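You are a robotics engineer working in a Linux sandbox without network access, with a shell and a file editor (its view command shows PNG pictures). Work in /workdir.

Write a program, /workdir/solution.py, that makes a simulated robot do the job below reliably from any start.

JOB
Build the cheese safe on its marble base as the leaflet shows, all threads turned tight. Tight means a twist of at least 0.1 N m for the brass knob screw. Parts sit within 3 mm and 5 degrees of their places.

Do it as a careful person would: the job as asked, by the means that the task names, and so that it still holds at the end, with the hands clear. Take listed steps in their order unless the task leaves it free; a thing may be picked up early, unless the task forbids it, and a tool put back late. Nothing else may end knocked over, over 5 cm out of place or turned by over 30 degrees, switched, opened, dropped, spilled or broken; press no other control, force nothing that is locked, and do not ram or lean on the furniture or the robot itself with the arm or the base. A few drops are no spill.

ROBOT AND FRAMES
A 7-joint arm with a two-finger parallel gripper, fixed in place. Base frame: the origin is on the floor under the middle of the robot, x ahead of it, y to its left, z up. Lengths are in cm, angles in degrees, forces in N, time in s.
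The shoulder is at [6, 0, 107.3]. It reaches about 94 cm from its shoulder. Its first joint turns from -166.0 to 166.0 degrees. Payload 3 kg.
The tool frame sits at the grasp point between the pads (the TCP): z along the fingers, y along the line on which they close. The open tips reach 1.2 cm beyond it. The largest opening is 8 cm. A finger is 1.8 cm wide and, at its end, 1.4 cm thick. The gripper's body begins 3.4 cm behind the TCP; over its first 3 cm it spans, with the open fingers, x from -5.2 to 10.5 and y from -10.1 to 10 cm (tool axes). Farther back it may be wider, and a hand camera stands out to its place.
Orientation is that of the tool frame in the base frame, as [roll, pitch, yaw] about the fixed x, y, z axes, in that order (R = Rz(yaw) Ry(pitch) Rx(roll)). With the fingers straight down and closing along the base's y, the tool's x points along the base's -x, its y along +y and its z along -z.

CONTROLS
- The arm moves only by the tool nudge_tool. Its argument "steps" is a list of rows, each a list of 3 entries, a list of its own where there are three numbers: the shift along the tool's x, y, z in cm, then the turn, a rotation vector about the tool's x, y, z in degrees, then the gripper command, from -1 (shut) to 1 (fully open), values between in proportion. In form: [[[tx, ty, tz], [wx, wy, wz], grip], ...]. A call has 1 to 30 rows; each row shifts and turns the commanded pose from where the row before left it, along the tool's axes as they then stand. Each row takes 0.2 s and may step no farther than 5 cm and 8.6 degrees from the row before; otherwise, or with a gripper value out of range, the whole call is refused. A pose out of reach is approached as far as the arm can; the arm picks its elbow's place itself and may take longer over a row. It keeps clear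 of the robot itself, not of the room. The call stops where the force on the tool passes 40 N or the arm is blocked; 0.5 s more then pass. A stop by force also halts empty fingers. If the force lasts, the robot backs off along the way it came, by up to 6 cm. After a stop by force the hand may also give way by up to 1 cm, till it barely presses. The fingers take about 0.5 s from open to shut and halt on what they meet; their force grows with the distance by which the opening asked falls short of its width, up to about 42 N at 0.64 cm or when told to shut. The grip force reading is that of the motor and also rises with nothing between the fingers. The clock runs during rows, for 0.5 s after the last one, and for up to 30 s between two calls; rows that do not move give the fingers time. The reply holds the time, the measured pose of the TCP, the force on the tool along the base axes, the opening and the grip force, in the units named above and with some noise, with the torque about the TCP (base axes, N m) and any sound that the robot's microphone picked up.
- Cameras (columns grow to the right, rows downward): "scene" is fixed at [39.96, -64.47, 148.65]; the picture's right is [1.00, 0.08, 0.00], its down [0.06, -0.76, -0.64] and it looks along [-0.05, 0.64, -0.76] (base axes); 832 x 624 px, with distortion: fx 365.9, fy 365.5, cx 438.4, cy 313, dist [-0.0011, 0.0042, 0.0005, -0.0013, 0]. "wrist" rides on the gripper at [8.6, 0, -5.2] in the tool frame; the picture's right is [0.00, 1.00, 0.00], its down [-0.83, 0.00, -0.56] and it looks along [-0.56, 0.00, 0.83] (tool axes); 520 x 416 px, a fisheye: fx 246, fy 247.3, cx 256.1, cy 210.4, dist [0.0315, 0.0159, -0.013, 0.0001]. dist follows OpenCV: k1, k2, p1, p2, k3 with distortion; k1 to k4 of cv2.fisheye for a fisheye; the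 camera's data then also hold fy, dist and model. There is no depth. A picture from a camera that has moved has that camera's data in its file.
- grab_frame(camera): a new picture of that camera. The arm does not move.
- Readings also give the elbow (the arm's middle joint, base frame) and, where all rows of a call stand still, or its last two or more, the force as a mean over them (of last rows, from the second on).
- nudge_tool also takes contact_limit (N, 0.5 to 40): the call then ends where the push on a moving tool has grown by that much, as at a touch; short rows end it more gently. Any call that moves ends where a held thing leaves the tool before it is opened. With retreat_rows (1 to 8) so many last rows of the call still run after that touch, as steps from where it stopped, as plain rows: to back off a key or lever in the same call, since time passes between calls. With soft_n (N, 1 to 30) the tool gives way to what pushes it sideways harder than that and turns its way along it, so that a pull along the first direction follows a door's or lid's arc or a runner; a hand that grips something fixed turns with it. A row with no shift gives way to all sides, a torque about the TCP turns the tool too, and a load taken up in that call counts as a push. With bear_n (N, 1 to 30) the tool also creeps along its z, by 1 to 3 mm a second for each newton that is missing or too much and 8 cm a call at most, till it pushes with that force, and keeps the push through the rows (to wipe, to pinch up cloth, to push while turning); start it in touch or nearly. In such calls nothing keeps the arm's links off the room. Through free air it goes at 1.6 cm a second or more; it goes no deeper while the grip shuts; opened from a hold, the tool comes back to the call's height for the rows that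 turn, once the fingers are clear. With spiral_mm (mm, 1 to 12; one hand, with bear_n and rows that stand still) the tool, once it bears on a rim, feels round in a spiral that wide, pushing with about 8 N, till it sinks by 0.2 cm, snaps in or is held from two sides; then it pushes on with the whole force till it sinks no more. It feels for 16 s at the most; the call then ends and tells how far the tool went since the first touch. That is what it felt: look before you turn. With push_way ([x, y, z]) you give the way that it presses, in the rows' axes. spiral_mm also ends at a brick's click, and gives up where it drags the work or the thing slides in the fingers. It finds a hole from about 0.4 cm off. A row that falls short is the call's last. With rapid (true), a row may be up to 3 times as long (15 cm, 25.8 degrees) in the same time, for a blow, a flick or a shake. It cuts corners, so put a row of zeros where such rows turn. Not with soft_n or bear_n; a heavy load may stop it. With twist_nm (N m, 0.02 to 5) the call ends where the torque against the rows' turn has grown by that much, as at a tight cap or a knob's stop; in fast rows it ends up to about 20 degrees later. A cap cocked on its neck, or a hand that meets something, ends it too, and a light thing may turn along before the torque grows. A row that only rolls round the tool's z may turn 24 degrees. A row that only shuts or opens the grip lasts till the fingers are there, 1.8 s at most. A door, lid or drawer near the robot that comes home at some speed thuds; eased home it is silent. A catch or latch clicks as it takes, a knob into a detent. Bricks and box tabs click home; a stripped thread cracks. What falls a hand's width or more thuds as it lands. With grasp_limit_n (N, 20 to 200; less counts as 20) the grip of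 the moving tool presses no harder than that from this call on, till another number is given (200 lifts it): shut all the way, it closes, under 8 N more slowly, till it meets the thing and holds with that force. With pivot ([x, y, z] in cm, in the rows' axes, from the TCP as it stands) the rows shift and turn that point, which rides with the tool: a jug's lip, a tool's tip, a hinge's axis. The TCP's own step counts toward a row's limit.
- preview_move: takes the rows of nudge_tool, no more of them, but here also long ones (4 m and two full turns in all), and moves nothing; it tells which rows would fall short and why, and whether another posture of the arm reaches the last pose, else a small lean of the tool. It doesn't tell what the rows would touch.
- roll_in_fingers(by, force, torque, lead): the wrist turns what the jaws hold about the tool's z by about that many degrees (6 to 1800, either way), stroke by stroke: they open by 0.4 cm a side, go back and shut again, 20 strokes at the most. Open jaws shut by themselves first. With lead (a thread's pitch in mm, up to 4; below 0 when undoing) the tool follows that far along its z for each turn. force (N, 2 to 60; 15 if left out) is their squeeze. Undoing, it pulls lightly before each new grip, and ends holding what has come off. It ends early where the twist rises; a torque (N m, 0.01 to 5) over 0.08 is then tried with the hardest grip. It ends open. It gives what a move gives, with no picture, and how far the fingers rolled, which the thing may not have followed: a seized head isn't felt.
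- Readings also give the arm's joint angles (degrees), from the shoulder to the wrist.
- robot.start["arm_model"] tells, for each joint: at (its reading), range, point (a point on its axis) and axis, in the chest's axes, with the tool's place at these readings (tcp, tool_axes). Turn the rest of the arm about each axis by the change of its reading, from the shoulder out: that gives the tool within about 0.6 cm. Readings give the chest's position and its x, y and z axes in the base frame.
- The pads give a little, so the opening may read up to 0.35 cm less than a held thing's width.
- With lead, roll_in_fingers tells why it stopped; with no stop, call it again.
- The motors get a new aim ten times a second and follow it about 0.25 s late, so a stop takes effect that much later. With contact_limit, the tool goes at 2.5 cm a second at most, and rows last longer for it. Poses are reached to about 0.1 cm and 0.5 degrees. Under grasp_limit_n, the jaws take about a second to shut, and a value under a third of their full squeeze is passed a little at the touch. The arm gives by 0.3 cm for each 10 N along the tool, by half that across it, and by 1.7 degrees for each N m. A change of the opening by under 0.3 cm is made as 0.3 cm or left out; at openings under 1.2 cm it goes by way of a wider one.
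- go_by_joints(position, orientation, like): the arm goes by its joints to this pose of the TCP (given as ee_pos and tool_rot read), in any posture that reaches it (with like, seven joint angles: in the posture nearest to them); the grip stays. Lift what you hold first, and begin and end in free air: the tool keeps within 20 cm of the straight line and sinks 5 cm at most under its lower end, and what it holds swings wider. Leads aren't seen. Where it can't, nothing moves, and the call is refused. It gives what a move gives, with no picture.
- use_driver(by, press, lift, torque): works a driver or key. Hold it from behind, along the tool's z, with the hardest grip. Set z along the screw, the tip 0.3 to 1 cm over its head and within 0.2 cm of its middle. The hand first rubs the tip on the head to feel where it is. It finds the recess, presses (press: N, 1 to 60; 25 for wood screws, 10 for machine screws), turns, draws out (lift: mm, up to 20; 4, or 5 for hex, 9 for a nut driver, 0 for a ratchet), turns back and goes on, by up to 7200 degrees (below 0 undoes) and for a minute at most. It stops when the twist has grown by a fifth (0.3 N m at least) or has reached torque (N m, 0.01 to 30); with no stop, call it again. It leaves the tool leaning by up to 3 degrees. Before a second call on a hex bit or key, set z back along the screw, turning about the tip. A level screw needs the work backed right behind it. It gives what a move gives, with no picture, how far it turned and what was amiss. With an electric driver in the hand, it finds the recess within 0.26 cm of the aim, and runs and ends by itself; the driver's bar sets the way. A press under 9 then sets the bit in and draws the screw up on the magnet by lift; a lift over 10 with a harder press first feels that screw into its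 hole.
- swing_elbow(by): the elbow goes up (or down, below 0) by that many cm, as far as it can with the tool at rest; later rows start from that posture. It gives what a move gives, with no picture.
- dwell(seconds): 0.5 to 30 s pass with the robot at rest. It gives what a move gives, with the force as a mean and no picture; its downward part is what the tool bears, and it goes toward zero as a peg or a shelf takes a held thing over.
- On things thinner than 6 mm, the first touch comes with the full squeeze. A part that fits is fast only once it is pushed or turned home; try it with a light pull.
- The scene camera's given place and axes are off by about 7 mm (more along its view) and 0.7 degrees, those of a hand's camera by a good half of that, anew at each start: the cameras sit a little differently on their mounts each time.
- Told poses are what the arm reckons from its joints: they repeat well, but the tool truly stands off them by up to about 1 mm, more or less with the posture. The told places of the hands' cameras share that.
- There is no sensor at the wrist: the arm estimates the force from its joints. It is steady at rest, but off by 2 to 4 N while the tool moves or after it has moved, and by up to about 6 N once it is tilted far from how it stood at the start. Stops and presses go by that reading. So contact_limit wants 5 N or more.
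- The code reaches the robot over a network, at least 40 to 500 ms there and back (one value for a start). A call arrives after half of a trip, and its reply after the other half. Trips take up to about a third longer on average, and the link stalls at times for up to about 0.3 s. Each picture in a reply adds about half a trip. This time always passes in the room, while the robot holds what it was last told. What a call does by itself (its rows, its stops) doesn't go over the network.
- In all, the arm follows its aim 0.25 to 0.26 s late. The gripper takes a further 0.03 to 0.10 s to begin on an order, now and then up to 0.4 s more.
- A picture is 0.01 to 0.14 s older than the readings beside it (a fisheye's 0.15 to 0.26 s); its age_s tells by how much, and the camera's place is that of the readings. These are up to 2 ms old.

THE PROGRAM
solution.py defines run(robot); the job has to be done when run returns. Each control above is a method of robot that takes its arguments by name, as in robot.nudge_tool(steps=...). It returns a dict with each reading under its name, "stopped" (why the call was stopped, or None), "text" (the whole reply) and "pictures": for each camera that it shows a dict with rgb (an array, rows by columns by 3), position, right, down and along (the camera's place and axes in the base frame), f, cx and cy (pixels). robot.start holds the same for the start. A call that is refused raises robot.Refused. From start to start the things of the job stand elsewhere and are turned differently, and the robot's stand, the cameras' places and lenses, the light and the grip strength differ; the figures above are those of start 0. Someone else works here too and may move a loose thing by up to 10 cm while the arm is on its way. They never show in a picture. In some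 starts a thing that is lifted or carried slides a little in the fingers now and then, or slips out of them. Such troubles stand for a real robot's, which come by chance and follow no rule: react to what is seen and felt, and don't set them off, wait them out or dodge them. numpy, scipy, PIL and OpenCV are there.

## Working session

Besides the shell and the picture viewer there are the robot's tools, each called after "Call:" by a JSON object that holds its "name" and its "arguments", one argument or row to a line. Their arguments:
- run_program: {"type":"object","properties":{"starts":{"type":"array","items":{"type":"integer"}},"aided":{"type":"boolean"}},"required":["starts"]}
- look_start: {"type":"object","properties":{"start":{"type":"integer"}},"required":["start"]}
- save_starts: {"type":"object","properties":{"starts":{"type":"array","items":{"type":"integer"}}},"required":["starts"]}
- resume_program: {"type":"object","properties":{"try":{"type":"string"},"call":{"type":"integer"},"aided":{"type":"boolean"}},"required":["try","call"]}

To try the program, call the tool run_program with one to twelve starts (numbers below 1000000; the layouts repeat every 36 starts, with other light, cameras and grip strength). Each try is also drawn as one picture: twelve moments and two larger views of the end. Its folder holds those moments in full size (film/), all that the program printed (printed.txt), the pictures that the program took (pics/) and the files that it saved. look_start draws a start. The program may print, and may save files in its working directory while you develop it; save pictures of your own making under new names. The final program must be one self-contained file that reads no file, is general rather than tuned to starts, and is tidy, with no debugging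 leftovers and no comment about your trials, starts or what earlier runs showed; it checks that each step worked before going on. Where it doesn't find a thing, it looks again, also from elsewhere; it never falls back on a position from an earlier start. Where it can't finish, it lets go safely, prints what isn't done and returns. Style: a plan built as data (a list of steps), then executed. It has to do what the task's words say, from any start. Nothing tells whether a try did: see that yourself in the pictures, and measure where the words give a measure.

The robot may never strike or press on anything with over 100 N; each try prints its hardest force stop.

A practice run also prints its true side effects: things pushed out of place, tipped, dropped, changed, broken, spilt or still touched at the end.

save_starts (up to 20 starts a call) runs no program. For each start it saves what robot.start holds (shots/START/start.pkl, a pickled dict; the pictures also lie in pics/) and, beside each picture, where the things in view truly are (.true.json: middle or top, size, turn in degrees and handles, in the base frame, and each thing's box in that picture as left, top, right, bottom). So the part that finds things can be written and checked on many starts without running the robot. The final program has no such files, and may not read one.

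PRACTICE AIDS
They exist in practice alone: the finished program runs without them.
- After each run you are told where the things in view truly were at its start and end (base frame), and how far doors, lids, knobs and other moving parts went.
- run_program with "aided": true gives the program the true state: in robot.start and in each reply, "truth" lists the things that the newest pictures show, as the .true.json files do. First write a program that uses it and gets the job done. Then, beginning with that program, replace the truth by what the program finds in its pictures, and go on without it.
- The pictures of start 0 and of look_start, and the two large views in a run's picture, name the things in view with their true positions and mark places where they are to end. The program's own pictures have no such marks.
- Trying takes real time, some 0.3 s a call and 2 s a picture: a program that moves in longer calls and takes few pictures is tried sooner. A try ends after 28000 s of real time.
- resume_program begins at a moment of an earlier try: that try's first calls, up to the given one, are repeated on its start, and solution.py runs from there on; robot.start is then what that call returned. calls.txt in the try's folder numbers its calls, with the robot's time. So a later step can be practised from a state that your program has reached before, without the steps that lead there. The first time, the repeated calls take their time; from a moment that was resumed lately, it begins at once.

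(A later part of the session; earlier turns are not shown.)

```bash
cd /workdir; sed -n 1,340p src/h_hands.py
```

```text
# ---------------------------------------------------------------------------------- handling

class Handling(NamedTuple):
    """How a kind of part is held."""
    height: float       # of the grasp point over the foot of the standing part
    ledge: float        # of the surface under the fingertips over that foot
    width: float        # that the fingers read when they hold it
    opening: float      # of the fingers as they come in
    yaws: range         # the hand's possible headings in the part's frame
    tilts: tuple        # the hand's possible tilts
    play: tuple         # how much the part may shift and turn in the fingers, in the tool's axes
    pinches: tuple      # the heights at which it can be taken when it has fallen over


ANY_YAW, ANY_TILT = range(0, 360, 10), (0, 10, 15, -10, -15, -20, -24, -28, -32, -36, -40, -45)
ROUND_PLAY = (0.3, 0.1, 0.05, 0.5, 1, 0)
HANDLING = {
    "sleeve": Handling(3.3, 0.0, 2.3, 4.0, ANY_YAW, ANY_TILT, ROUND_PLAY, (2.1, 3.3)),
    "shelf": Handling(2.1, 0.6, 2.7, 4.4, ANY_YAW, ANY_TILT, ROUND_PLAY, ()),
    "post": Handling(10.5, 0.0, 2.17, 3.6, range(0, 360, 90), (0,), (0.2, 0.1, 0.04, 0.7, 1, 1), (8, 10.5, 6, 3)),
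    "panel": Handling(9.8, 0.0, 0.55, 2.2, range(180, 181), (0,), (0.2, 0.03, 0.04, 0.3, 0.7, 0.3), ()),
    "roof": Handling(2.55, ROOF_PLATE, 4.27, 6.4, ANY_YAW, ANY_TILT, (0.2, 0.1, 0.04, 0.3, 0.7, 1), ()),
    "knob": Handling(1.6, 0.0, 3.3, 5.0, ANY_YAW, ANY_TILT, ROUND_PLAY, (0.9,)),
    "screw": Handling(2.75, 1.3, 0.9, 2.4, range(0, 360, 5), (10, -10), (0.15, 0.05, 0.03, 0, 0, 0), (1.45, 0.6)),
    "driver": Handling(17.7, 0.0, 3.15, 5.0, range(90, 360, 180), (0,), (0.1, 0.05, 0.04, 0.7, 1, 0), (16.5, 18)),
}
# The turns that leave a part as it was.
SYMMETRIES = {"sleeve": [UPSIDE_DOWN], "post": [UPSIDE_DOWN], "panel": [turn(180 * axis) for axis in (X, Y, Z)]}
# Where on the pads a fallen part may be pinched, in the tool's frame.
PADS = [np.array([x, 0, z]) for x in (0, -0.35, 0.35, -0.62, 0.62) for z in (0, 0.45, 0.75, 0.92)]
HOLDER_HIGH = {"stand": SLAB, "rack": RACK_HIGH, "block": BLOCK_HIGH}
STEEPEST, STEEPEST_SHUT = np.cos(np.radians(72)), 0.72      # the fingers' least dip; the most of their shutting
SCOOP_TILT, PAD_STEP = 38, np.array([0, OPEN / 2 + 0.42, -1.15])
SLID_IN_FINGERS = grid(x=(1.0, 0.1), z=(2.0, 0.1), ry=(10, 1)) - (0, 0, 1.5, 0, 0, 0)
SPUN_IN_FINGERS = grid(x=(0.45, 0.15), z=(0.72, 0.12), ry=(7.5, 1.5), rz=(10, 1)) - (0, 0, 0.6, 0, 0, 0)
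LEANT_IN_HOLE, LEANT_IN_SLOT = grid(rx=(5, 0.4), ry=(5, 0.4)), grid(rx=(5, 0.25))
# Sideways offsets that are tried in turn when a part does not go in.
OFFSETS = [0.1 * np.array([x, y, 0]) for x, y in ((0, 0), (0, 0), (0, 1), (0, -1), (1, 0), (-1, 0), (1, 1), (-1, -1),
                                                  (1, -1), (-1, 1), (0, 2), (0, -2), (2, 0), (-2, 0))]


class Seat(NamedTuple):
    """Where a part can be put. A lift is the part's height over that place."""
    carrier: Thing      # None for the table
    place: Pose
    mouth: float        # the lift at which it enters
    drop: float = 0.0   # the highest lift at which it may be let go

    def pose(self, lift=0.0):
        return (self.carrier.pose @ self.place if self.carrier else self.place).raised(lift)

    def lift_of(self, part):
        return part.pose.p[2] - self.pose().p[2]

    def turned(self, step):
        """The seat with the part turned about its axis by each multiple of the step."""
        return [self._replace(place=self.place @ Pose(R=turn(yaw * Z))) for yaw in range(0, 360, step)]


def poses_of(part):
    """Poses that describe a part equally well: upright ones if there are any, else with a level y axis if it is round."""
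    poses = [turned_about_middle(part.shape, part.pose, R) for R in [np.eye(3)] + SYMMETRIES.get(part.kind, [])]
    if any(pose.lean < 15 for pose in poses) or part.kind not in ROUND + ("screw",):
        return [pose for pose in poses if pose.lean < 15] or poses
    return [pose @ Pose(R=turn((heading(pose.R[2]) + spin) * Z))
            for pose in poses for spin in ((0,) if pose.lean < 170 else (0, 30, 60))]


def lies_flat(pose):
    """Whether a panel's faces are too level for the fingers to shut on them."""
    return abs(pose.R[2, 1]) > STEEPEST_SHUT


def tipped_up(pose, short=0.0):
    """A flat panel, tipped up about its lower long edge to where it can be pinched, or so many degrees less."""
    side = -np.sign(pose.R[2, 1])
    rise = max(0.0, 90 - SCOOP_TILT - short - heading((abs(pose.R[2, 1]), pose.R[2, 2])))
    return pose @ Pose(0.3 * side * Y, turn(rise * side * X)) @ Pose(-0.3 * side * Y)


def scoop(pose, grasp):
    """The poses by which the step behind one finger's pad gets under a flat panel's edge and lifts it.

    The finger presses on a little as it rises, to keep the edge on the step. Shutting does the last 18 degrees.
    """
    R, ahead = tipped_up(pose).R @ grasp.R, -unit(pose.R[:, 2] * (1, 1, 0))
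    step = R @ (PAD_STEP * (1, -np.sign(R[2, 1]), 1))
    edges = [tipped_up(pose, short)((grasp.p[0], -0.3 * np.sign(pose.R[2, 1]), PANEL_HIGH)) for short in (90, 38, 28, 18)]
    way = [Pose(edge - step + 0.15 * (edge[2] - edges[0][2]) * ahead, R) for edge in edges]
    beside = way[0].shifted(-2.4 * ahead)
    return [beside.raised(4.5), beside] + way


def panel_grasps(pose):
    """Grasps along the upper long edge of a fallen panel. The camera sees it best from beyond its end."""
    flat = lies_flat(pose)
    for x, tilt in product((0, 1.5, 3, 4.2, 5.2, -1.5, -3, -5.2), (0,) if flat else range(-70, 71, 10)):
        grasp = Pose((x, 0, PANEL_HIGH - 0.7), pointing(180, tilt))
        down = -((tipped_up(pose) if flat else pose) @ grasp).R[2, 2]
        if down > STEEPEST and pose.R[2, 2] > -0.3:
            yield 0.4 * (1 - down) + (0.08 if flat else 0.02) * abs(x) + 0.2 * (x < 0) + 0.004 * abs(tilt), grasp


def grasps_of(part, pose):
    """The ways to hold a part that is at a pose, each as a cost and the tool's pose in the part's frame."""
    rule = HANDLING[part.kind]
    if part.kind == "panel" and part.fallen:
        yield from panel_grasps(pose)
    elif pose.lean < 15 or not rule.pinches:
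        for tilt, yaw in product(rule.tilts, rule.yaws):
            tips = TIP * np.cos(np.radians(tilt)) + FINGER_HALF * np.sin(np.radians(abs(tilt)))
            yield 0.006 * abs(tilt), Pose(max(rule.height, rule.ledge + tips + 0.12) * Z, pointing(yaw, tilt))
    else:
        for R in (pointing(yaw, tilt) for yaw in range(0, 360, 90) for tilt in range(-180, 180, 5)):
            _, slope, down = -pose.R[2] @ R
            if down > STEEPEST and abs(slope) < STEEPEST_SHUT:
                for (rank, height), pad in product(enumerate(rule.pinches), PADS):
                    yield 0.4 * (1 - down) + 0.05 * rank + 0.2 * pad @ pad, Pose(height * Z - R @ pad, R)


class Push(NamedTuple):
    """A straight push with the shut fingers."""
    cost: float
    start: Pose         # of the tool
    shift: np.ndarray
    end: Pose           # of the part


def laid_flat(part, pose, level):
    """A lying part's pose once it has come to rest on a level."""
    up = pose.R[:, 1 if part.kind == "panel" else np.abs(pose.R[2]).argmax()]
    flat = turned_about_middle(part.shape, pose, pose.R.T @ swing(up * np.sign(up[2]), Z) @ pose.R)
    return flat.raised(level - flat(part.shape.cloud)[:, 2].min())


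class Pusher:
    """Foresees where pushes along a lying part's own axes would take it."""

    RUN_UP, LENGTHS = 0.8, np.arange(0, 36, 0.5)

    def __init__(self, part, scene):
        self.part, self.relief, cloud = part, Relief(scene, 0), part.shape.cloud
        self.near, self.firm = self.relief.widened(1.25), self.relief.widened(-1.5)
        self.core = np.unique(np.clip(cloud, cloud.min(0) + 0.29, cloud.max(0) - 0.29).round(1), axis=0)
        self.hand = hand_cloud(0)[hand_cloud(0)[:, 2] > -6] - TIP * Z

    def pushes(self, pose):
        """All pushes from a pose."""
        rolls = self.part.kind in ROUND + ("screw", "driver") and 15 < pose.lean < 165
        for index, sign in product((2,) if rolls else range(3), (1, -1)):
            if abs(pose.R[2, index]) < 0.42 and np.ptp(self.core[:, index]) > 0.1:
                yield from self.along(pose, sign * pose.R[:, index], np.ptp(self.part.shape.cloud[:, index]) / 2)

    def along(self, pose, axis, half):
        ahead, middle, core = unit(axis * (1, 1, 0)), pose(self.part.shape.middle), pose(self.core)
        rear, shifts = middle - half * axis, self.LENGTHS[:, None] * ahead
        rear[2] = max(rear[2], self.relief.at(rear + 0.3 * ahead) + 0.3)
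        bodies = core + (shifts + self.LENGTHS[:, None] * max(axis[2], 0) * Z)[:, None]
        levels = self.relief.at(bodies).max(1)
        firm = (self.firm.at(middle + shifts) > levels - 0.1) & (levels > 0)
        open_way = np.logical_and.accumulate(self.relief.gap(bodies) > min(0, self.relief.gap(core)) - 0.05)
        open_way[2:] &= np.logical_and.accumulate(levels > levels[0] - 0.5)[:-2]    # it drops away from the fingers
        propped = (abs(axis[2]) < 0.09) & ~firm[0] & (self.LENGTHS < 7) & (levels > levels[0] - 0.1)
        costs = 8 + self.LENGTHS + 0.5 * np.cumsum(self.near.gap(bodies) < 0)
        left = open_way & (firm | propped) & (self.LENGTHS > 0)
        for lean, yaw in product((0, 13, 26), (0, 180, 90, 270)):
            R = turn(-lean * toward(azimuth(rear) + 90)) @ pointing(heading(ahead) + yaw)
            nose = R @ turn(yaw * Z) @ -X * (1.4 if yaw % 180 else FINGER_HALF)
            tip = (rear - nose - self.RUN_UP * ahead) * (1, 1, 0)
            if not left.any() or spare_roll(Pose(tip, R)) < 25:
                continue
            tips = tip + np.vstack([[0 * ahead], shifts[1:] + self.RUN_UP * ahead])
            heights = np.maximum.accumulate(0.2 - self.relief.gap(self.hand @ R.T + tips[:, None]))
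            radii = np.linalg.norm((tips - SHOULDER)[:, :2], axis=1)
            can = np.logical_and.accumulate((heights + nose[2] < rear[2] + 0.05) & (radii > 30) & (radii < 79 + 0.3 * lean))
            for i in np.flatnonzero(left & can):
                moved, start = pose.shifted(shifts[i]), tip + max(heights[i], rear[2] - 1) * Z - TIP * R[:, 2]
                yield Push(costs[i] + 2 * (yaw % 180 > 0) + 0.1 * lean, Pose(start, R), tips[i] - tip,
                           laid_flat(self.part, moved, levels[i]) if firm[i] else moved)
            left &= ~can

    def looks_free(self, pose):
        """Whether a finger could get under a panel's long edge, or down on both sides of another part."""
        if self.part.kind == "panel":
            spots = pose([(x, 0, z) for x in range(-5, 6, 2) for z in (-0.6, PANEL_HIGH + 0.6)])
            return (spots[:, 2] - self.near.at(spots)).max() > 2.2
        spots = pose(self.part.shape.middle) + 2.5 * np.array([X, Y, -X, -Y])
        return self.near.gap(spots) > 0 and self.firm.at(spots).min() > 0

    def search(self, pose, possible):
        """Where runs of pushes lead, the cheapest first, as (first push, pose). The first push has to be possible."""
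        order, seen, expanded = count(), set(), set()
        queue = sorted((push.cost, next(order), push, push.end) for push in self.pushes(pose) if possible(push))
        while queue and len(expanded) < 500:
            cost, _, first, end = heappop(queue)
            fine, coarse = (tuple(np.round((end.p - pose.p) / step)) for step in (0.5, 2.5))
            if fine not in seen and self.looks_free(end):
                yield first, end
            for push in self.pushes(end) if coarse not in expanded else ():
                heappush(queue, (cost + push.cost, next(order), first, push.end))
            seen.add(fine)
            expanded.add(coarse)


class Hands:
    """Taking parts and putting them in."""

    def __init__(self, bench):
        self.arm, self.bench = bench.arm, bench
        self.goals = self.bound_for = None      # the seats that the part in hand may go to, and the chosen one
        self.mishaps = 0                        # since that part was taken

    @property
    def held(self):
        return next(iter(self.bench.load(self.arm)), None)

    def see(self, thing, station):
        """Looks at a thing from over a station, and finds it again if it was moved."""
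        for _ in range(3):
            view = self.bench.look_from(station())
            if self.bench.confirm(thing.ground, view):
                return view
            self.bench.find_again(thing.ground)
        raise Trouble(f"the {thing.ground.kind} could not be measured")

    # Choosing a grasp

    def tip_gap(self, tools, opening, others):
        """How far the fingertips stay from the table and from the other things."""
        corners = rectangle(2 * FINGER_HALF, opening) + rectangle(2 * FINGER_HALF, opening + 2.8)
        tips = np.vstack([tool([(x, y, TIP) for x, y in corners]) for tool in tools])
        return min(self.bench.table_gap(tips), -others.depths(tips).max())

    def ease(self, tools, opening, others, floor=-np.inf):
        """How comfortably the arm comes down through the poses: 1 with room to spare, below 0 where it can't.

        It looks no further once the result is below the floor.
        """
        bench = self.bench

        def measures():
            for tool in tools[::-1]:
                yield 4 * bench.table_gap(tool(finger_cloud(opening)))
                yield bench.table_gap(tool(BODY_CLOUD))
                yield min(spare_reach(tool) / 1.3, spare_bend(tool) / 3, spare_roll(tool) / 12)
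                yield wrist_of(tool)[2] - LINK_RADIUS - 1 - bench.table_z
            yield 4 * self.tip_gap(tools, opening, others)
            for tool in tools[::-1] + [within_reach(tools[0].raised(7))]:
                yield clearance(tool, opening, others.cloud) / 1.5

        ease = 1.0
        for measure in measures():
            ease = min(ease, measure)
            if ease < floor:
                break
        return ease

    def way_in(self, part, pose, grasp):
        """The fingers' opening and the poses by which they come to a grasp on a part that is at a pose."""
        tool, opening = pose @ grasp, HANDLING[part.kind].opening
        if part.kind == "screw" and not part.fallen:
            return opening, [tool.shifted(3 * part.carrier.pose.R @ -Y + 2 * Z), tool]
        if part.kind == "panel" and lies_flat(pose):
            return OPEN, scoop(pose, grasp)
        return opening, [tool.varied([0, 0, -4.5, 0, 0, 0]), tool]

    def best_seat(self, part, grasp, seats, others, floor=-np.inf):
        """The easiest of the seats to reach with a grasp, with its ease; None if all are below the floor."""
        best = floor, None
        for seat in seats:
            up = seat.place.R[2] @ grasp.R
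            if -up[2] > STEEPEST - 0.1 and abs(up[1]) < 0.2:
                tools = [seat.pose(lift) @ grasp for lift in (seat.mouth + 0.5, seat.drop)]
                cost = 0.0002 * abs(wrist_roll(tools[0]))
                ease = self.ease(tools, HANDLING[part.kind].opening, others, best[0] + cost) - cost
                best = max(best, (ease, seat), key=lambda entry: entry[0])
        return best

    def best_grasp(self, part, seats, least, doubt=0.0):
        """The best way to take a part to one of the seats: its ease, the part's pose and the grasp from that pose.

        The doubt is taken off the ease of getting to the part.
        """
        others = self.bench.surroundings(part)
        in_holder = part.kind == "screw" and not part.fallen
        beside = self.bench.surroundings(part, part.carrier) if in_holder else others
        ups = np.array([seat.place.R[2] for seat in seats])
        options = [(cost + 0.0002 * abs(wrist_roll(pose @ grasp)), pose, grasp) for pose in poses_of(part)
                   for cost, grasp in grasps_of(part, pose) if (-ups @ grasp.R[:, 2]).max() > STEEPEST]
        merit, best = -np.inf, (least, None, None)
        for cost, pose, grasp in sorted(options, key=lambda option: option[0]):
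            floor = max(least, merit + cost)
            if floor > 0.98:
                break
            opening, way = self.way_in(part, pose, grasp)
            ease = self.ease(way, opening, beside, floor + doubt) - doubt
            if pose.lean >= 15 and part.kind not in ("shelf", "roof") and ease > floor:
                ease = min(ease, clearance(grasp, opening, part.shape.cloud) / 0.6)
            if ease > floor:
                ease = min(ease, self.best_seat(part, grasp, seats, others, floor)[0])
            if ease > floor:
                merit, best = ease - cost, (ease, pose, grasp)
        return best

    def rests(self, part):
        """Where a part can be set down upright."""
        if part.kind == "panel":
            taken = [panel.place.p[:2] for panel in self.bench.load(part.home.carrier) if panel is not part]
            return [seat for slot in SLOTS if all(norm(slot - at) > 2 for at in taken)
                    for seat in part.home._replace(place=Pose((*slot, SEAT))).turned(180)]
        if part.kind in ("screw", "driver"):
            return part.home.turned(30)
        return [seat for spot in self.bench.free_spots(part) for seat in Seat(None, Pose(spot), 0.7).turned(30)]

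    def beds(self, part):
        """Where a fallen part can be laid down so that a slanting hand gets at its top."""
        others, rule, beds = self.bench.surroundings(part), HANDLING[part.kind], []
        for spot in self.bench.free_spots(part) if rule.pinches else ():
            for yaw in range(0, 360, 30):
                R = turn(yaw * Z) @ turn(90 * Y)
                bed = Pose(spot - R @ part.shape.middle + part.shape.cloud[:, 0].max() * Z, R)
                tools = [Pose(bed(rule.pinches[0] * Z) + 2 * Z, pointing(yaw + flip, tilt))
                         for flip, tilt in ((180, 40), (0, -50))]
                if max(self.ease([tool], rule.opening, others, 0.6) for tool in tools) > 0.6:
                    beds += Seat(None, bed, 0.7).turned(90)
        return beds

    def plan(self, part, seats):
        """A grasp for the given seats, or else for places from which to take the part anew; None if there is none."""
        over = part.fallen and 15 < part.pose.lean < (165 if part.kind in SYMMETRIES else 181)
        choices = [lambda: [] if over and part.kind == "post" else seats]
        if part.fallen:
            choices += [lambda: self.rests(part), lambda: self.beds(part) if over else []]
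        for least in (0.2, 0.0) if part.fallen else (-0.4,):
            for goals in (choice() for choice in choices):
                _, pose, grasp = self.best_grasp(part, goals, least) if goals else (least, None, None)
                if grasp:
                    dbg("grasp", part.kind, "yaw", hand_yaw(grasp.R), "tilt", tilt_of(grasp), (_, tilt_of(pose @ grasp), pose.lean), grasp.p, "to", goals[0].carrier and goals[0].carrier.kind, goals[0].place.lean)
                    part.pose, self.goals = pose, goals
```

```bash
cd /workdir; sed -n 341,669p src/h_hands.py
```

```text
                    return grasp
        return None

    # Pushing a part to where it can be taken

    def best_push(self, part, seats):
        """The first of the pushes that take a part to where it can be grasped."""
        others, was = self.bench.surroundings(part), poses_of(part)[0]

        def possible(push):
            way = [push.start.shifted(share * push.shift) for share in (0, 0.5, 1)]
            return self.ease(way, 0, others, 0.15) > 0.15

        try:
            for push, part.pose in islice(Pusher(part, self.bench.scene(part)).search(was, possible), 300):
                if part.kind != "panel" or self.best_grasp(part, seats + self.rests(part), 0.1, 0.45)[2]:
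                    dbg("push", part.kind, push.shift, "from", was(part.shape.middle), "toward", part.pose(part.shape.middle), push.start.p)
                    return push
        finally:
            part.pose = was
        raise Trouble(f"the hand cannot get at the {part.kind}")

    def dislodge(self, part, seats):
        """Pushes a part once. A long push toward the table's edge stops short, for a look."""
        arm, bench, push = self.arm, self.bench, self.best_push(part, seats)
        wary = norm(push.shift) > 8 and bench.from_edge(push.end(part.shape.middle)) < 5
        shift = push.shift - 4 * wary * unit(push.shift)
        arm.grip(0)
        bench.fly(push.start)
        arm.creep(push.start)
        arm.feel(push.start.shifted(shift), 9, 0.5)
        part.pose = push.end.shifted((arm.pose.p - push.start.p - push.shift) * (1, 1, 0))
        arm.move(arm.aim.shifted(-0.6 * unit(shift)))
        arm.lift(5, 9)
        arm.grip(OPEN)
        part.lost = not bench.examine(part)
        if part.lost:
            raise Trouble(f"the {part.kind} went astray when it was pushed")

    # Taking a part

    def come_near(self, part, seats):
        """Brings the open hand close to a part, measuring it on the way, and returns the grasp."""
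        arm, bench = self.arm, self.bench
        for _ in range(8):
            grasp, planned = self.plan(part, seats), part.pose
            if not grasp:
                if not part.fallen:
                    break
                self.dislodge(part, seats)
                continue
            opening = self.way_in(part, part.pose, grasp)[0]
            arm.grip(opening if part.kind == "screw" else min(OPEN, opening + 2))

            def before():
                return self.way_in(part, part.pose, grasp)[1][0]

            views = [self.see(part, before)]
            if planned.gap(part.pose)[0] < 1.0 and planned.gap(part.pose)[1] < 10:
                arm.creep(before())
                views.append(arm.picture())
                if bench.confirm(part.ground, views[-1], 0.2):
                    if part.kind == "panel" and not part.fallen:
                        part.pose = bench.fit(part, views, (0.1, 0.03, 0.02, 1, 0, 0.3), moves=LEANT_IN_SLOT).pose
                    if part.colours is None:
                        bench.learn_colours(part, views)
                    return grasp
        raise Trouble(f"the hand cannot get at the {part.kind} or at its place")

    def pinch(self, part, tool):
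        """Shuts the fingers at a pose. Where their tips come close to something, they feel for it first."""
        arm, others = self.arm, self.bench.surroundings(part)
        if self.tip_gap([tool], arm.opening, others) < (0.4 if part.kind == "screw" else 0.2):
            arm.creep(tool.raised(0.5))
            if arm.feel(tool.raised(-0.75), pace=0.1):
                raise Trouble(f"the fingers did not meet what the {part.kind} rests on")
            arm.move(arm.aim.raised(0.1))
        else:
            arm.creep(tool)
        arm.grip(0)

    def scoop_up(self, beside, *way):
        """Gets a finger under a flat panel, then lifts and shuts in one go, before the panel can slide away."""
        arm = self.arm
        arm.creep(beside.raised(0.6))
        over = 0.0 if arm.feel(beside, 7, 0.15) else arm.pose.p[2] - beside.p[2] + 0.08
        arm.move(beside.raised(over))
        arm.creep(way[0].raised(over), 12)
        arm.go(through([station_of(pose.raised(over)) for pose in way], 1.2), opening=0)

    def pick(self, part, seats):
        """Takes a part in such a way that it can go into one of the seats, or come nearer to that."""
        arm, rule, holder = self.arm, HANDLING[part.kind], part.carrier
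        if holder and not part.home:
            part.home = Seat(holder, part.place, HOLDER_HIGH[holder.kind] - part.place.p[2])
        grasp = self.come_near(part, seats)
        opening, (before, *way, tool) = self.way_in(part, part.pose, grasp)
        arm.grip(opening)
        arm.move(before)
        if way:
            self.scoop_up(*way, tool)
        else:
            self.pinch(part, tool)
        dbg("width", part.kind, arm.width)
        if not rule.width - (0.5 if part.fallen else 0.25) < arm.width < rule.width + 0.25:
            arm.grip(opening)
            arm.creep(tool.varied([0, 0, -3, 0, 0, 0]) if way else before)
            part.lost = part.fallen
            raise Trouble(f"the fingers missed the {part.kind}")
        # The shutting fingers centre the part between them and square it up.
        miss = Pose() if way else tool.inverse() @ arm.pose
        part.place = (grasp @ Pose(miss.p * (1, 0, 1), turn(turn_of(miss.R) * Y))).inverse()
        part.carrier, self.bound_for, self.mishaps = arm, None, 0
        if holder or part.fallen:
            arm.lift(part.home.mouth + 0.9 if holder else 2)
        if part.kind == "screw" and holder:
            arm.creep(arm.aim.shifted(before.p - tool.p), 15)

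    def measure_hold(self, part, view):
        """Measures how a part sits in the fingers."""
        if self.arm.width < 0.25:
            raise Trouble(f"the {part.kind} is no longer in the fingers")
        view.blockers, grasp, cloud = [], part.place.inverse(), part.shape.cloud
        odd = part.fallen and tilt_of(grasp) > 16
        shape = (FALLEN_SHAPES if odd else HELD_SHAPES)[part.kind]
        play = (0.15, 0.04, 0.15, 0.5, 2, 0) if odd else HANDLING[part.kind].play
        pinch = part.pose(np.clip(grasp.p, cloud.min(0) + 0.2, cloud.max(0) - 0.2))
        level = Pose(pinch, turn((heading(view.tool.R[:, 1]) - 90) * Z))
        if part.kind == "screw":
            fit = fit_pose([view], shape, part.pose, play, level, reaches=(3, 2, 1.5))
        else:
            overlap = part.pose(cloud)[:, 2].max() - view.tool.p[2] + 1.5
            fit = fit_pose([view], shape, part.pose, play, level, SLID_IN_FINGERS[SLID_IN_FINGERS[:, 2] > -overlap])
        if part.kind == "roof" and fit.quality < 0.8:
            fit = fit_pose([view], shape, part.pose, (0.1, 0.1, 0.1, 0.3, 0.7, 1), level, SPUN_IN_FINGERS)
        dbg_fit(part.kind, [view], shape, part.pose, fit, "held")
        if fit.quality > 0.45:
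            part.pose = fit.pose

    # Putting it in

    def lookout(self, part, carrier, tool):
        """A pose near the tool's from which the carrier shows past the part in the fingers."""
        view, shape, ahead = self.arm.last_view, self.bench.outline_of(carrier), toward(hand_yaw(tool.R))

        def merit(pose):
            count = len(view.imagined(pose, [(part.shape, pose @ part.place)]).sight(shape, carrier.pose)[0])
            return min(count, 90) - norm(pose.p - tool.p)

        return max((within_reach(tool.shifted(by * ahead)) for by in range(3, 22, 2)), key=merit)

    def release_lift(self, part, seat):
        """The least lift at which the hand is still clear of what is around a seat."""
        others, opening, lift = self.bench.surroundings(part), HANDLING[part.kind].opening, seat.drop
        while lift > 0.05 and self.ease([seat.pose(lift - 0.1) @ part.place.inverse()], opening, others, 0.45) > 0.45:
            lift -= 0.1
        return lift

    def insert(self, part):
        """Brings the held part over one of its goals, lowers it until it is in, and lets go."""
        arm, bench = self.arm, self.bench
        seat = self.bound_for = self.best_seat(part, part.place.inverse(), self.goals, bench.surroundings(part))[1]
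        if seat is None:
            raise Trouble(f"the {part.kind} has turned in the fingers")
        carrier, in_sight = seat.carrier, seat.carrier and part.kind != "roof"

        def tool(lift, offset=np.zeros(3)):
            return seat.pose(lift).shifted(turn(seat.pose().yaw * Z) @ offset) @ part.place.inverse()

        if in_sight:
            view = self.see(carrier, lambda: tool(seat.mouth))
        else:
            if carrier:
                self.see(carrier, lambda: self.lookout(part, carrier, tool(seat.mouth + 6.8)))
            view = bench.look_from(tool(seat.mouth))
        self.measure_hold(part, view)
        bench.fly(tool(seat.mouth))
        arm.creep(tool(seat.mouth + 0.5))
        for offset in OFFSETS:
            view = arm.picture()
            self.measure_hold(part, view)
            if in_sight and not bench.confirm(carrier, view, 0.15):
                raise Trouble(f"the {carrier.kind} is not under the {part.kind}")
            arm.move(tool(seat.mouth + 0.3, offset))
            if not arm.feel(tool(seat.mouth - 0.6, offset), 7, 0.15):
                dbg("stuck", part.kind, offset, seat.pose(seat.mouth).inverse()(part.pose.p))
                if not carrier:
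                    return self.let_go(part, seat)
            if seat.lift_of(part) < seat.mouth - 0.42:
                release = self.release_lift(part, seat)
                arm.feel(tool(release if release > 0.05 else -0.35, offset), 9 if carrier else 6, 0.4 if carrier else 0.15)
                dbg("down", part.kind, offset, release, seat.lift_of(part) - release)
                if seat.lift_of(part) < release + 0.25 or not carrier:
                    return self.let_go(part, seat)
            arm.creep(arm.aim.raised(seat.mouth + 0.5 - seat.lift_of(part)), 20)
        raise Trouble(f"the {part.kind} does not go in")

    def let_go(self, part, seat):
        """Leaves a part in its seat. It counts as lost unless it is then seen there."""
        arm = self.arm
        arm.grip(HANDLING[part.kind].opening)
        part.place, part.carrier, part.fallen = seat.place, seat.carrier, not seat.carrier
        arm.lift(6, 9)
        if part.fallen:
            arm.grip(OPEN)
            part.lost = not self.bench.examine(part)
        elif part.kind != "screw":
            part.lost = not self.sits(part, arm.picture())

    def sits(self, part, view):
        """Whether a picture shows a part at its place."""
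        if part.kind == "screw":
            head = part.pose(np.c_[patch(0.4), np.full(len(patch(0.4)), SCREW_HIGH - 0.1)])
            sign = Clues([view], self.bench.scene(part), part).at(head).mean()
            dbg("screw colour", sign)
            return sign > 0.15
        if part.kind == "driver":
            return self.bench.fit(part, [view], (0.1, 0.1, 0.1, 0.7, 0.7, 0), frame=part.pose.raised(2),
                                  moves=LEANT_IN_HOLE).quality > 0.45
        fit = self.bench.fit(part, [view], (0.08, 0.08, 0.15, 0, 0, 0))
        return fit.quality > 0.5 and abs(fit.x[2]) < 0.3

    def transfer(self, part, seats):
        """Gets a part into one of the seats, by way of resting places where one grasp won't do."""
        for _ in range(5):
            if part.lost:
                self.retrieve(part)
            if part.carrier is seats[0].carrier:
                return
            if part is not self.held:
                self.pick(part, seats)
            self.insert(part)
        raise Trouble(f"the {part.kind} did not get to its place")

    def touch(self, point, R):
        """The height over the table at which the shut fingertips meet something at a point."""
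        arm, tool = self.arm, Pose(point + TIP * Z, R)
        arm.grip(0)
        arm.creep(tool.raised(1.5))
        arm.feel(tool.raised(-0.6), 7, 0.15)
        height = arm.pose.p[2] - TIP - self.bench.table_z
        arm.move(arm.aim.raised(2))
        return height

    # After a mishap

    def recover(self):
        """Gets the hand clear. A part that it still holds is kept the first time, and set down the next."""
        arm, part = self.arm, self.held
        arm.grip(0 if part else min(OPEN, max(arm.opening, arm.width + 1.5)))
        if part and arm.width < 0.25:
            part.hand_to(None)
            part.lost = True
        arm.lift(2.5, 20)
        self.mishaps += 1
        if self.held and self.mishaps > 1:
            self.set_down(part)

    def set_down(self, part):
        self.goals = self.rests(part)
        self.insert(part)

    def retrieve(self, part):
        """Finds a part that got away: in its seat, back in its holder or wherever it fell."""
        arm, bench = self.arm, self.bench
        part.hand_to(None)
        fell = part.pose
        bench.fly(arm.aim)
        arm.grip(OPEN)
        for seat in (self.bound_for, part.home):
            if seat and seat.carrier and norm((seat.pose().p - fell.p)[:2]) < 3:
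                view = self.see(seat.carrier, lambda: Pose(seat.pose().p, pointing(azimuth(fell.p))))
                part.place, part.carrier = seat.place, seat.carrier
                if self.sits(part, view):
                    part.lost = part.fallen = False
                    return
                part.place, part.carrier = fell, None
        bench.trace(part)

    # Bringing things within reach

    def make_way(self, holder, lack, most, *hold):
        """If lack() is above zero, slides a holder over free table, by so much at the most, to where it is not."""
        bench, was = self.bench, holder.pose
        if lack() <= 0:
            return
        cloud, half = bench.surroundings(holder, *bench.load(holder)).cloud, holder.shape.cloud[:, :2].max(0)

        def merit(shift):
            beyond = [np.abs(was.shifted(share * shift).inverse()(cloud)[:, :2]) - half for share in (0.3, 0.65, 1)]
            corners = was.shifted(shift)([(x, y, 0) for x, y in rectangle(*2 * half)])
            room = min(1.5, min(map(bench.from_edge, corners)) + 1, *(b.max(1).min() for b in beyond))
            if room < 0:
                return -np.inf
            holder.pose = was.shifted(shift)
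            return room - 0.1 * norm(shift) - 3 * max(lack() + 0.5, 0)

        shift = max([np.zeros(3)] + [length * toward(angle) for length in np.linspace(most / 9, most, 9)
                                     for angle in range(0, 360, 15)], key=merit)
        dbg("make way", holder.kind, shift, merit(shift), lack())
        holder.pose = was
        if not shift.any():
            raise Trouble(f"there is no room to slide the {holder.kind}")
        self.slide(holder, shift, *hold)

    def slide(self, holder, shift, grasps, width, *gripped):
        """Slides a holder over the table by one of the grasps, given in its frame."""
        arm, bench, opening = self.arm, self.bench, min(OPEN, width + 2)
        others = bench.surroundings(holder, *gripped)

        def merit(grasp):
            tool = holder.pose @ grasp
            return (min(self.ease([tool], opening, others), spare_reach(tool.shifted(shift)))
                    - 0.002 * abs(wrist_roll(tool)) - 0.004 * tilt_of(tool))

        grasp = max(grasps, key=merit)
        dbg("slide", holder.kind, shift, merit(grasp), tilt_of(grasp))
        arm.grip(opening)
        self.see(holder, lambda: holder.pose @ grasp)
        arm.creep(within_reach((holder.pose @ grasp).raised(4), 0.3))
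        arm.creep(holder.pose @ grasp)
        arm.grip(0)
        start = arm.pose.p
        if abs(arm.width - width) < 0.3:
            arm.feel(arm.aim.shifted(shift), 30, 0.25)
        arm.grip(opening)
        holder.pose = holder.pose.shifted((arm.pose.p - start) * (1, 1, 0))
        arm.lift(5, 9)
        self.see(holder, lambda: holder.pose @ grasp)
```

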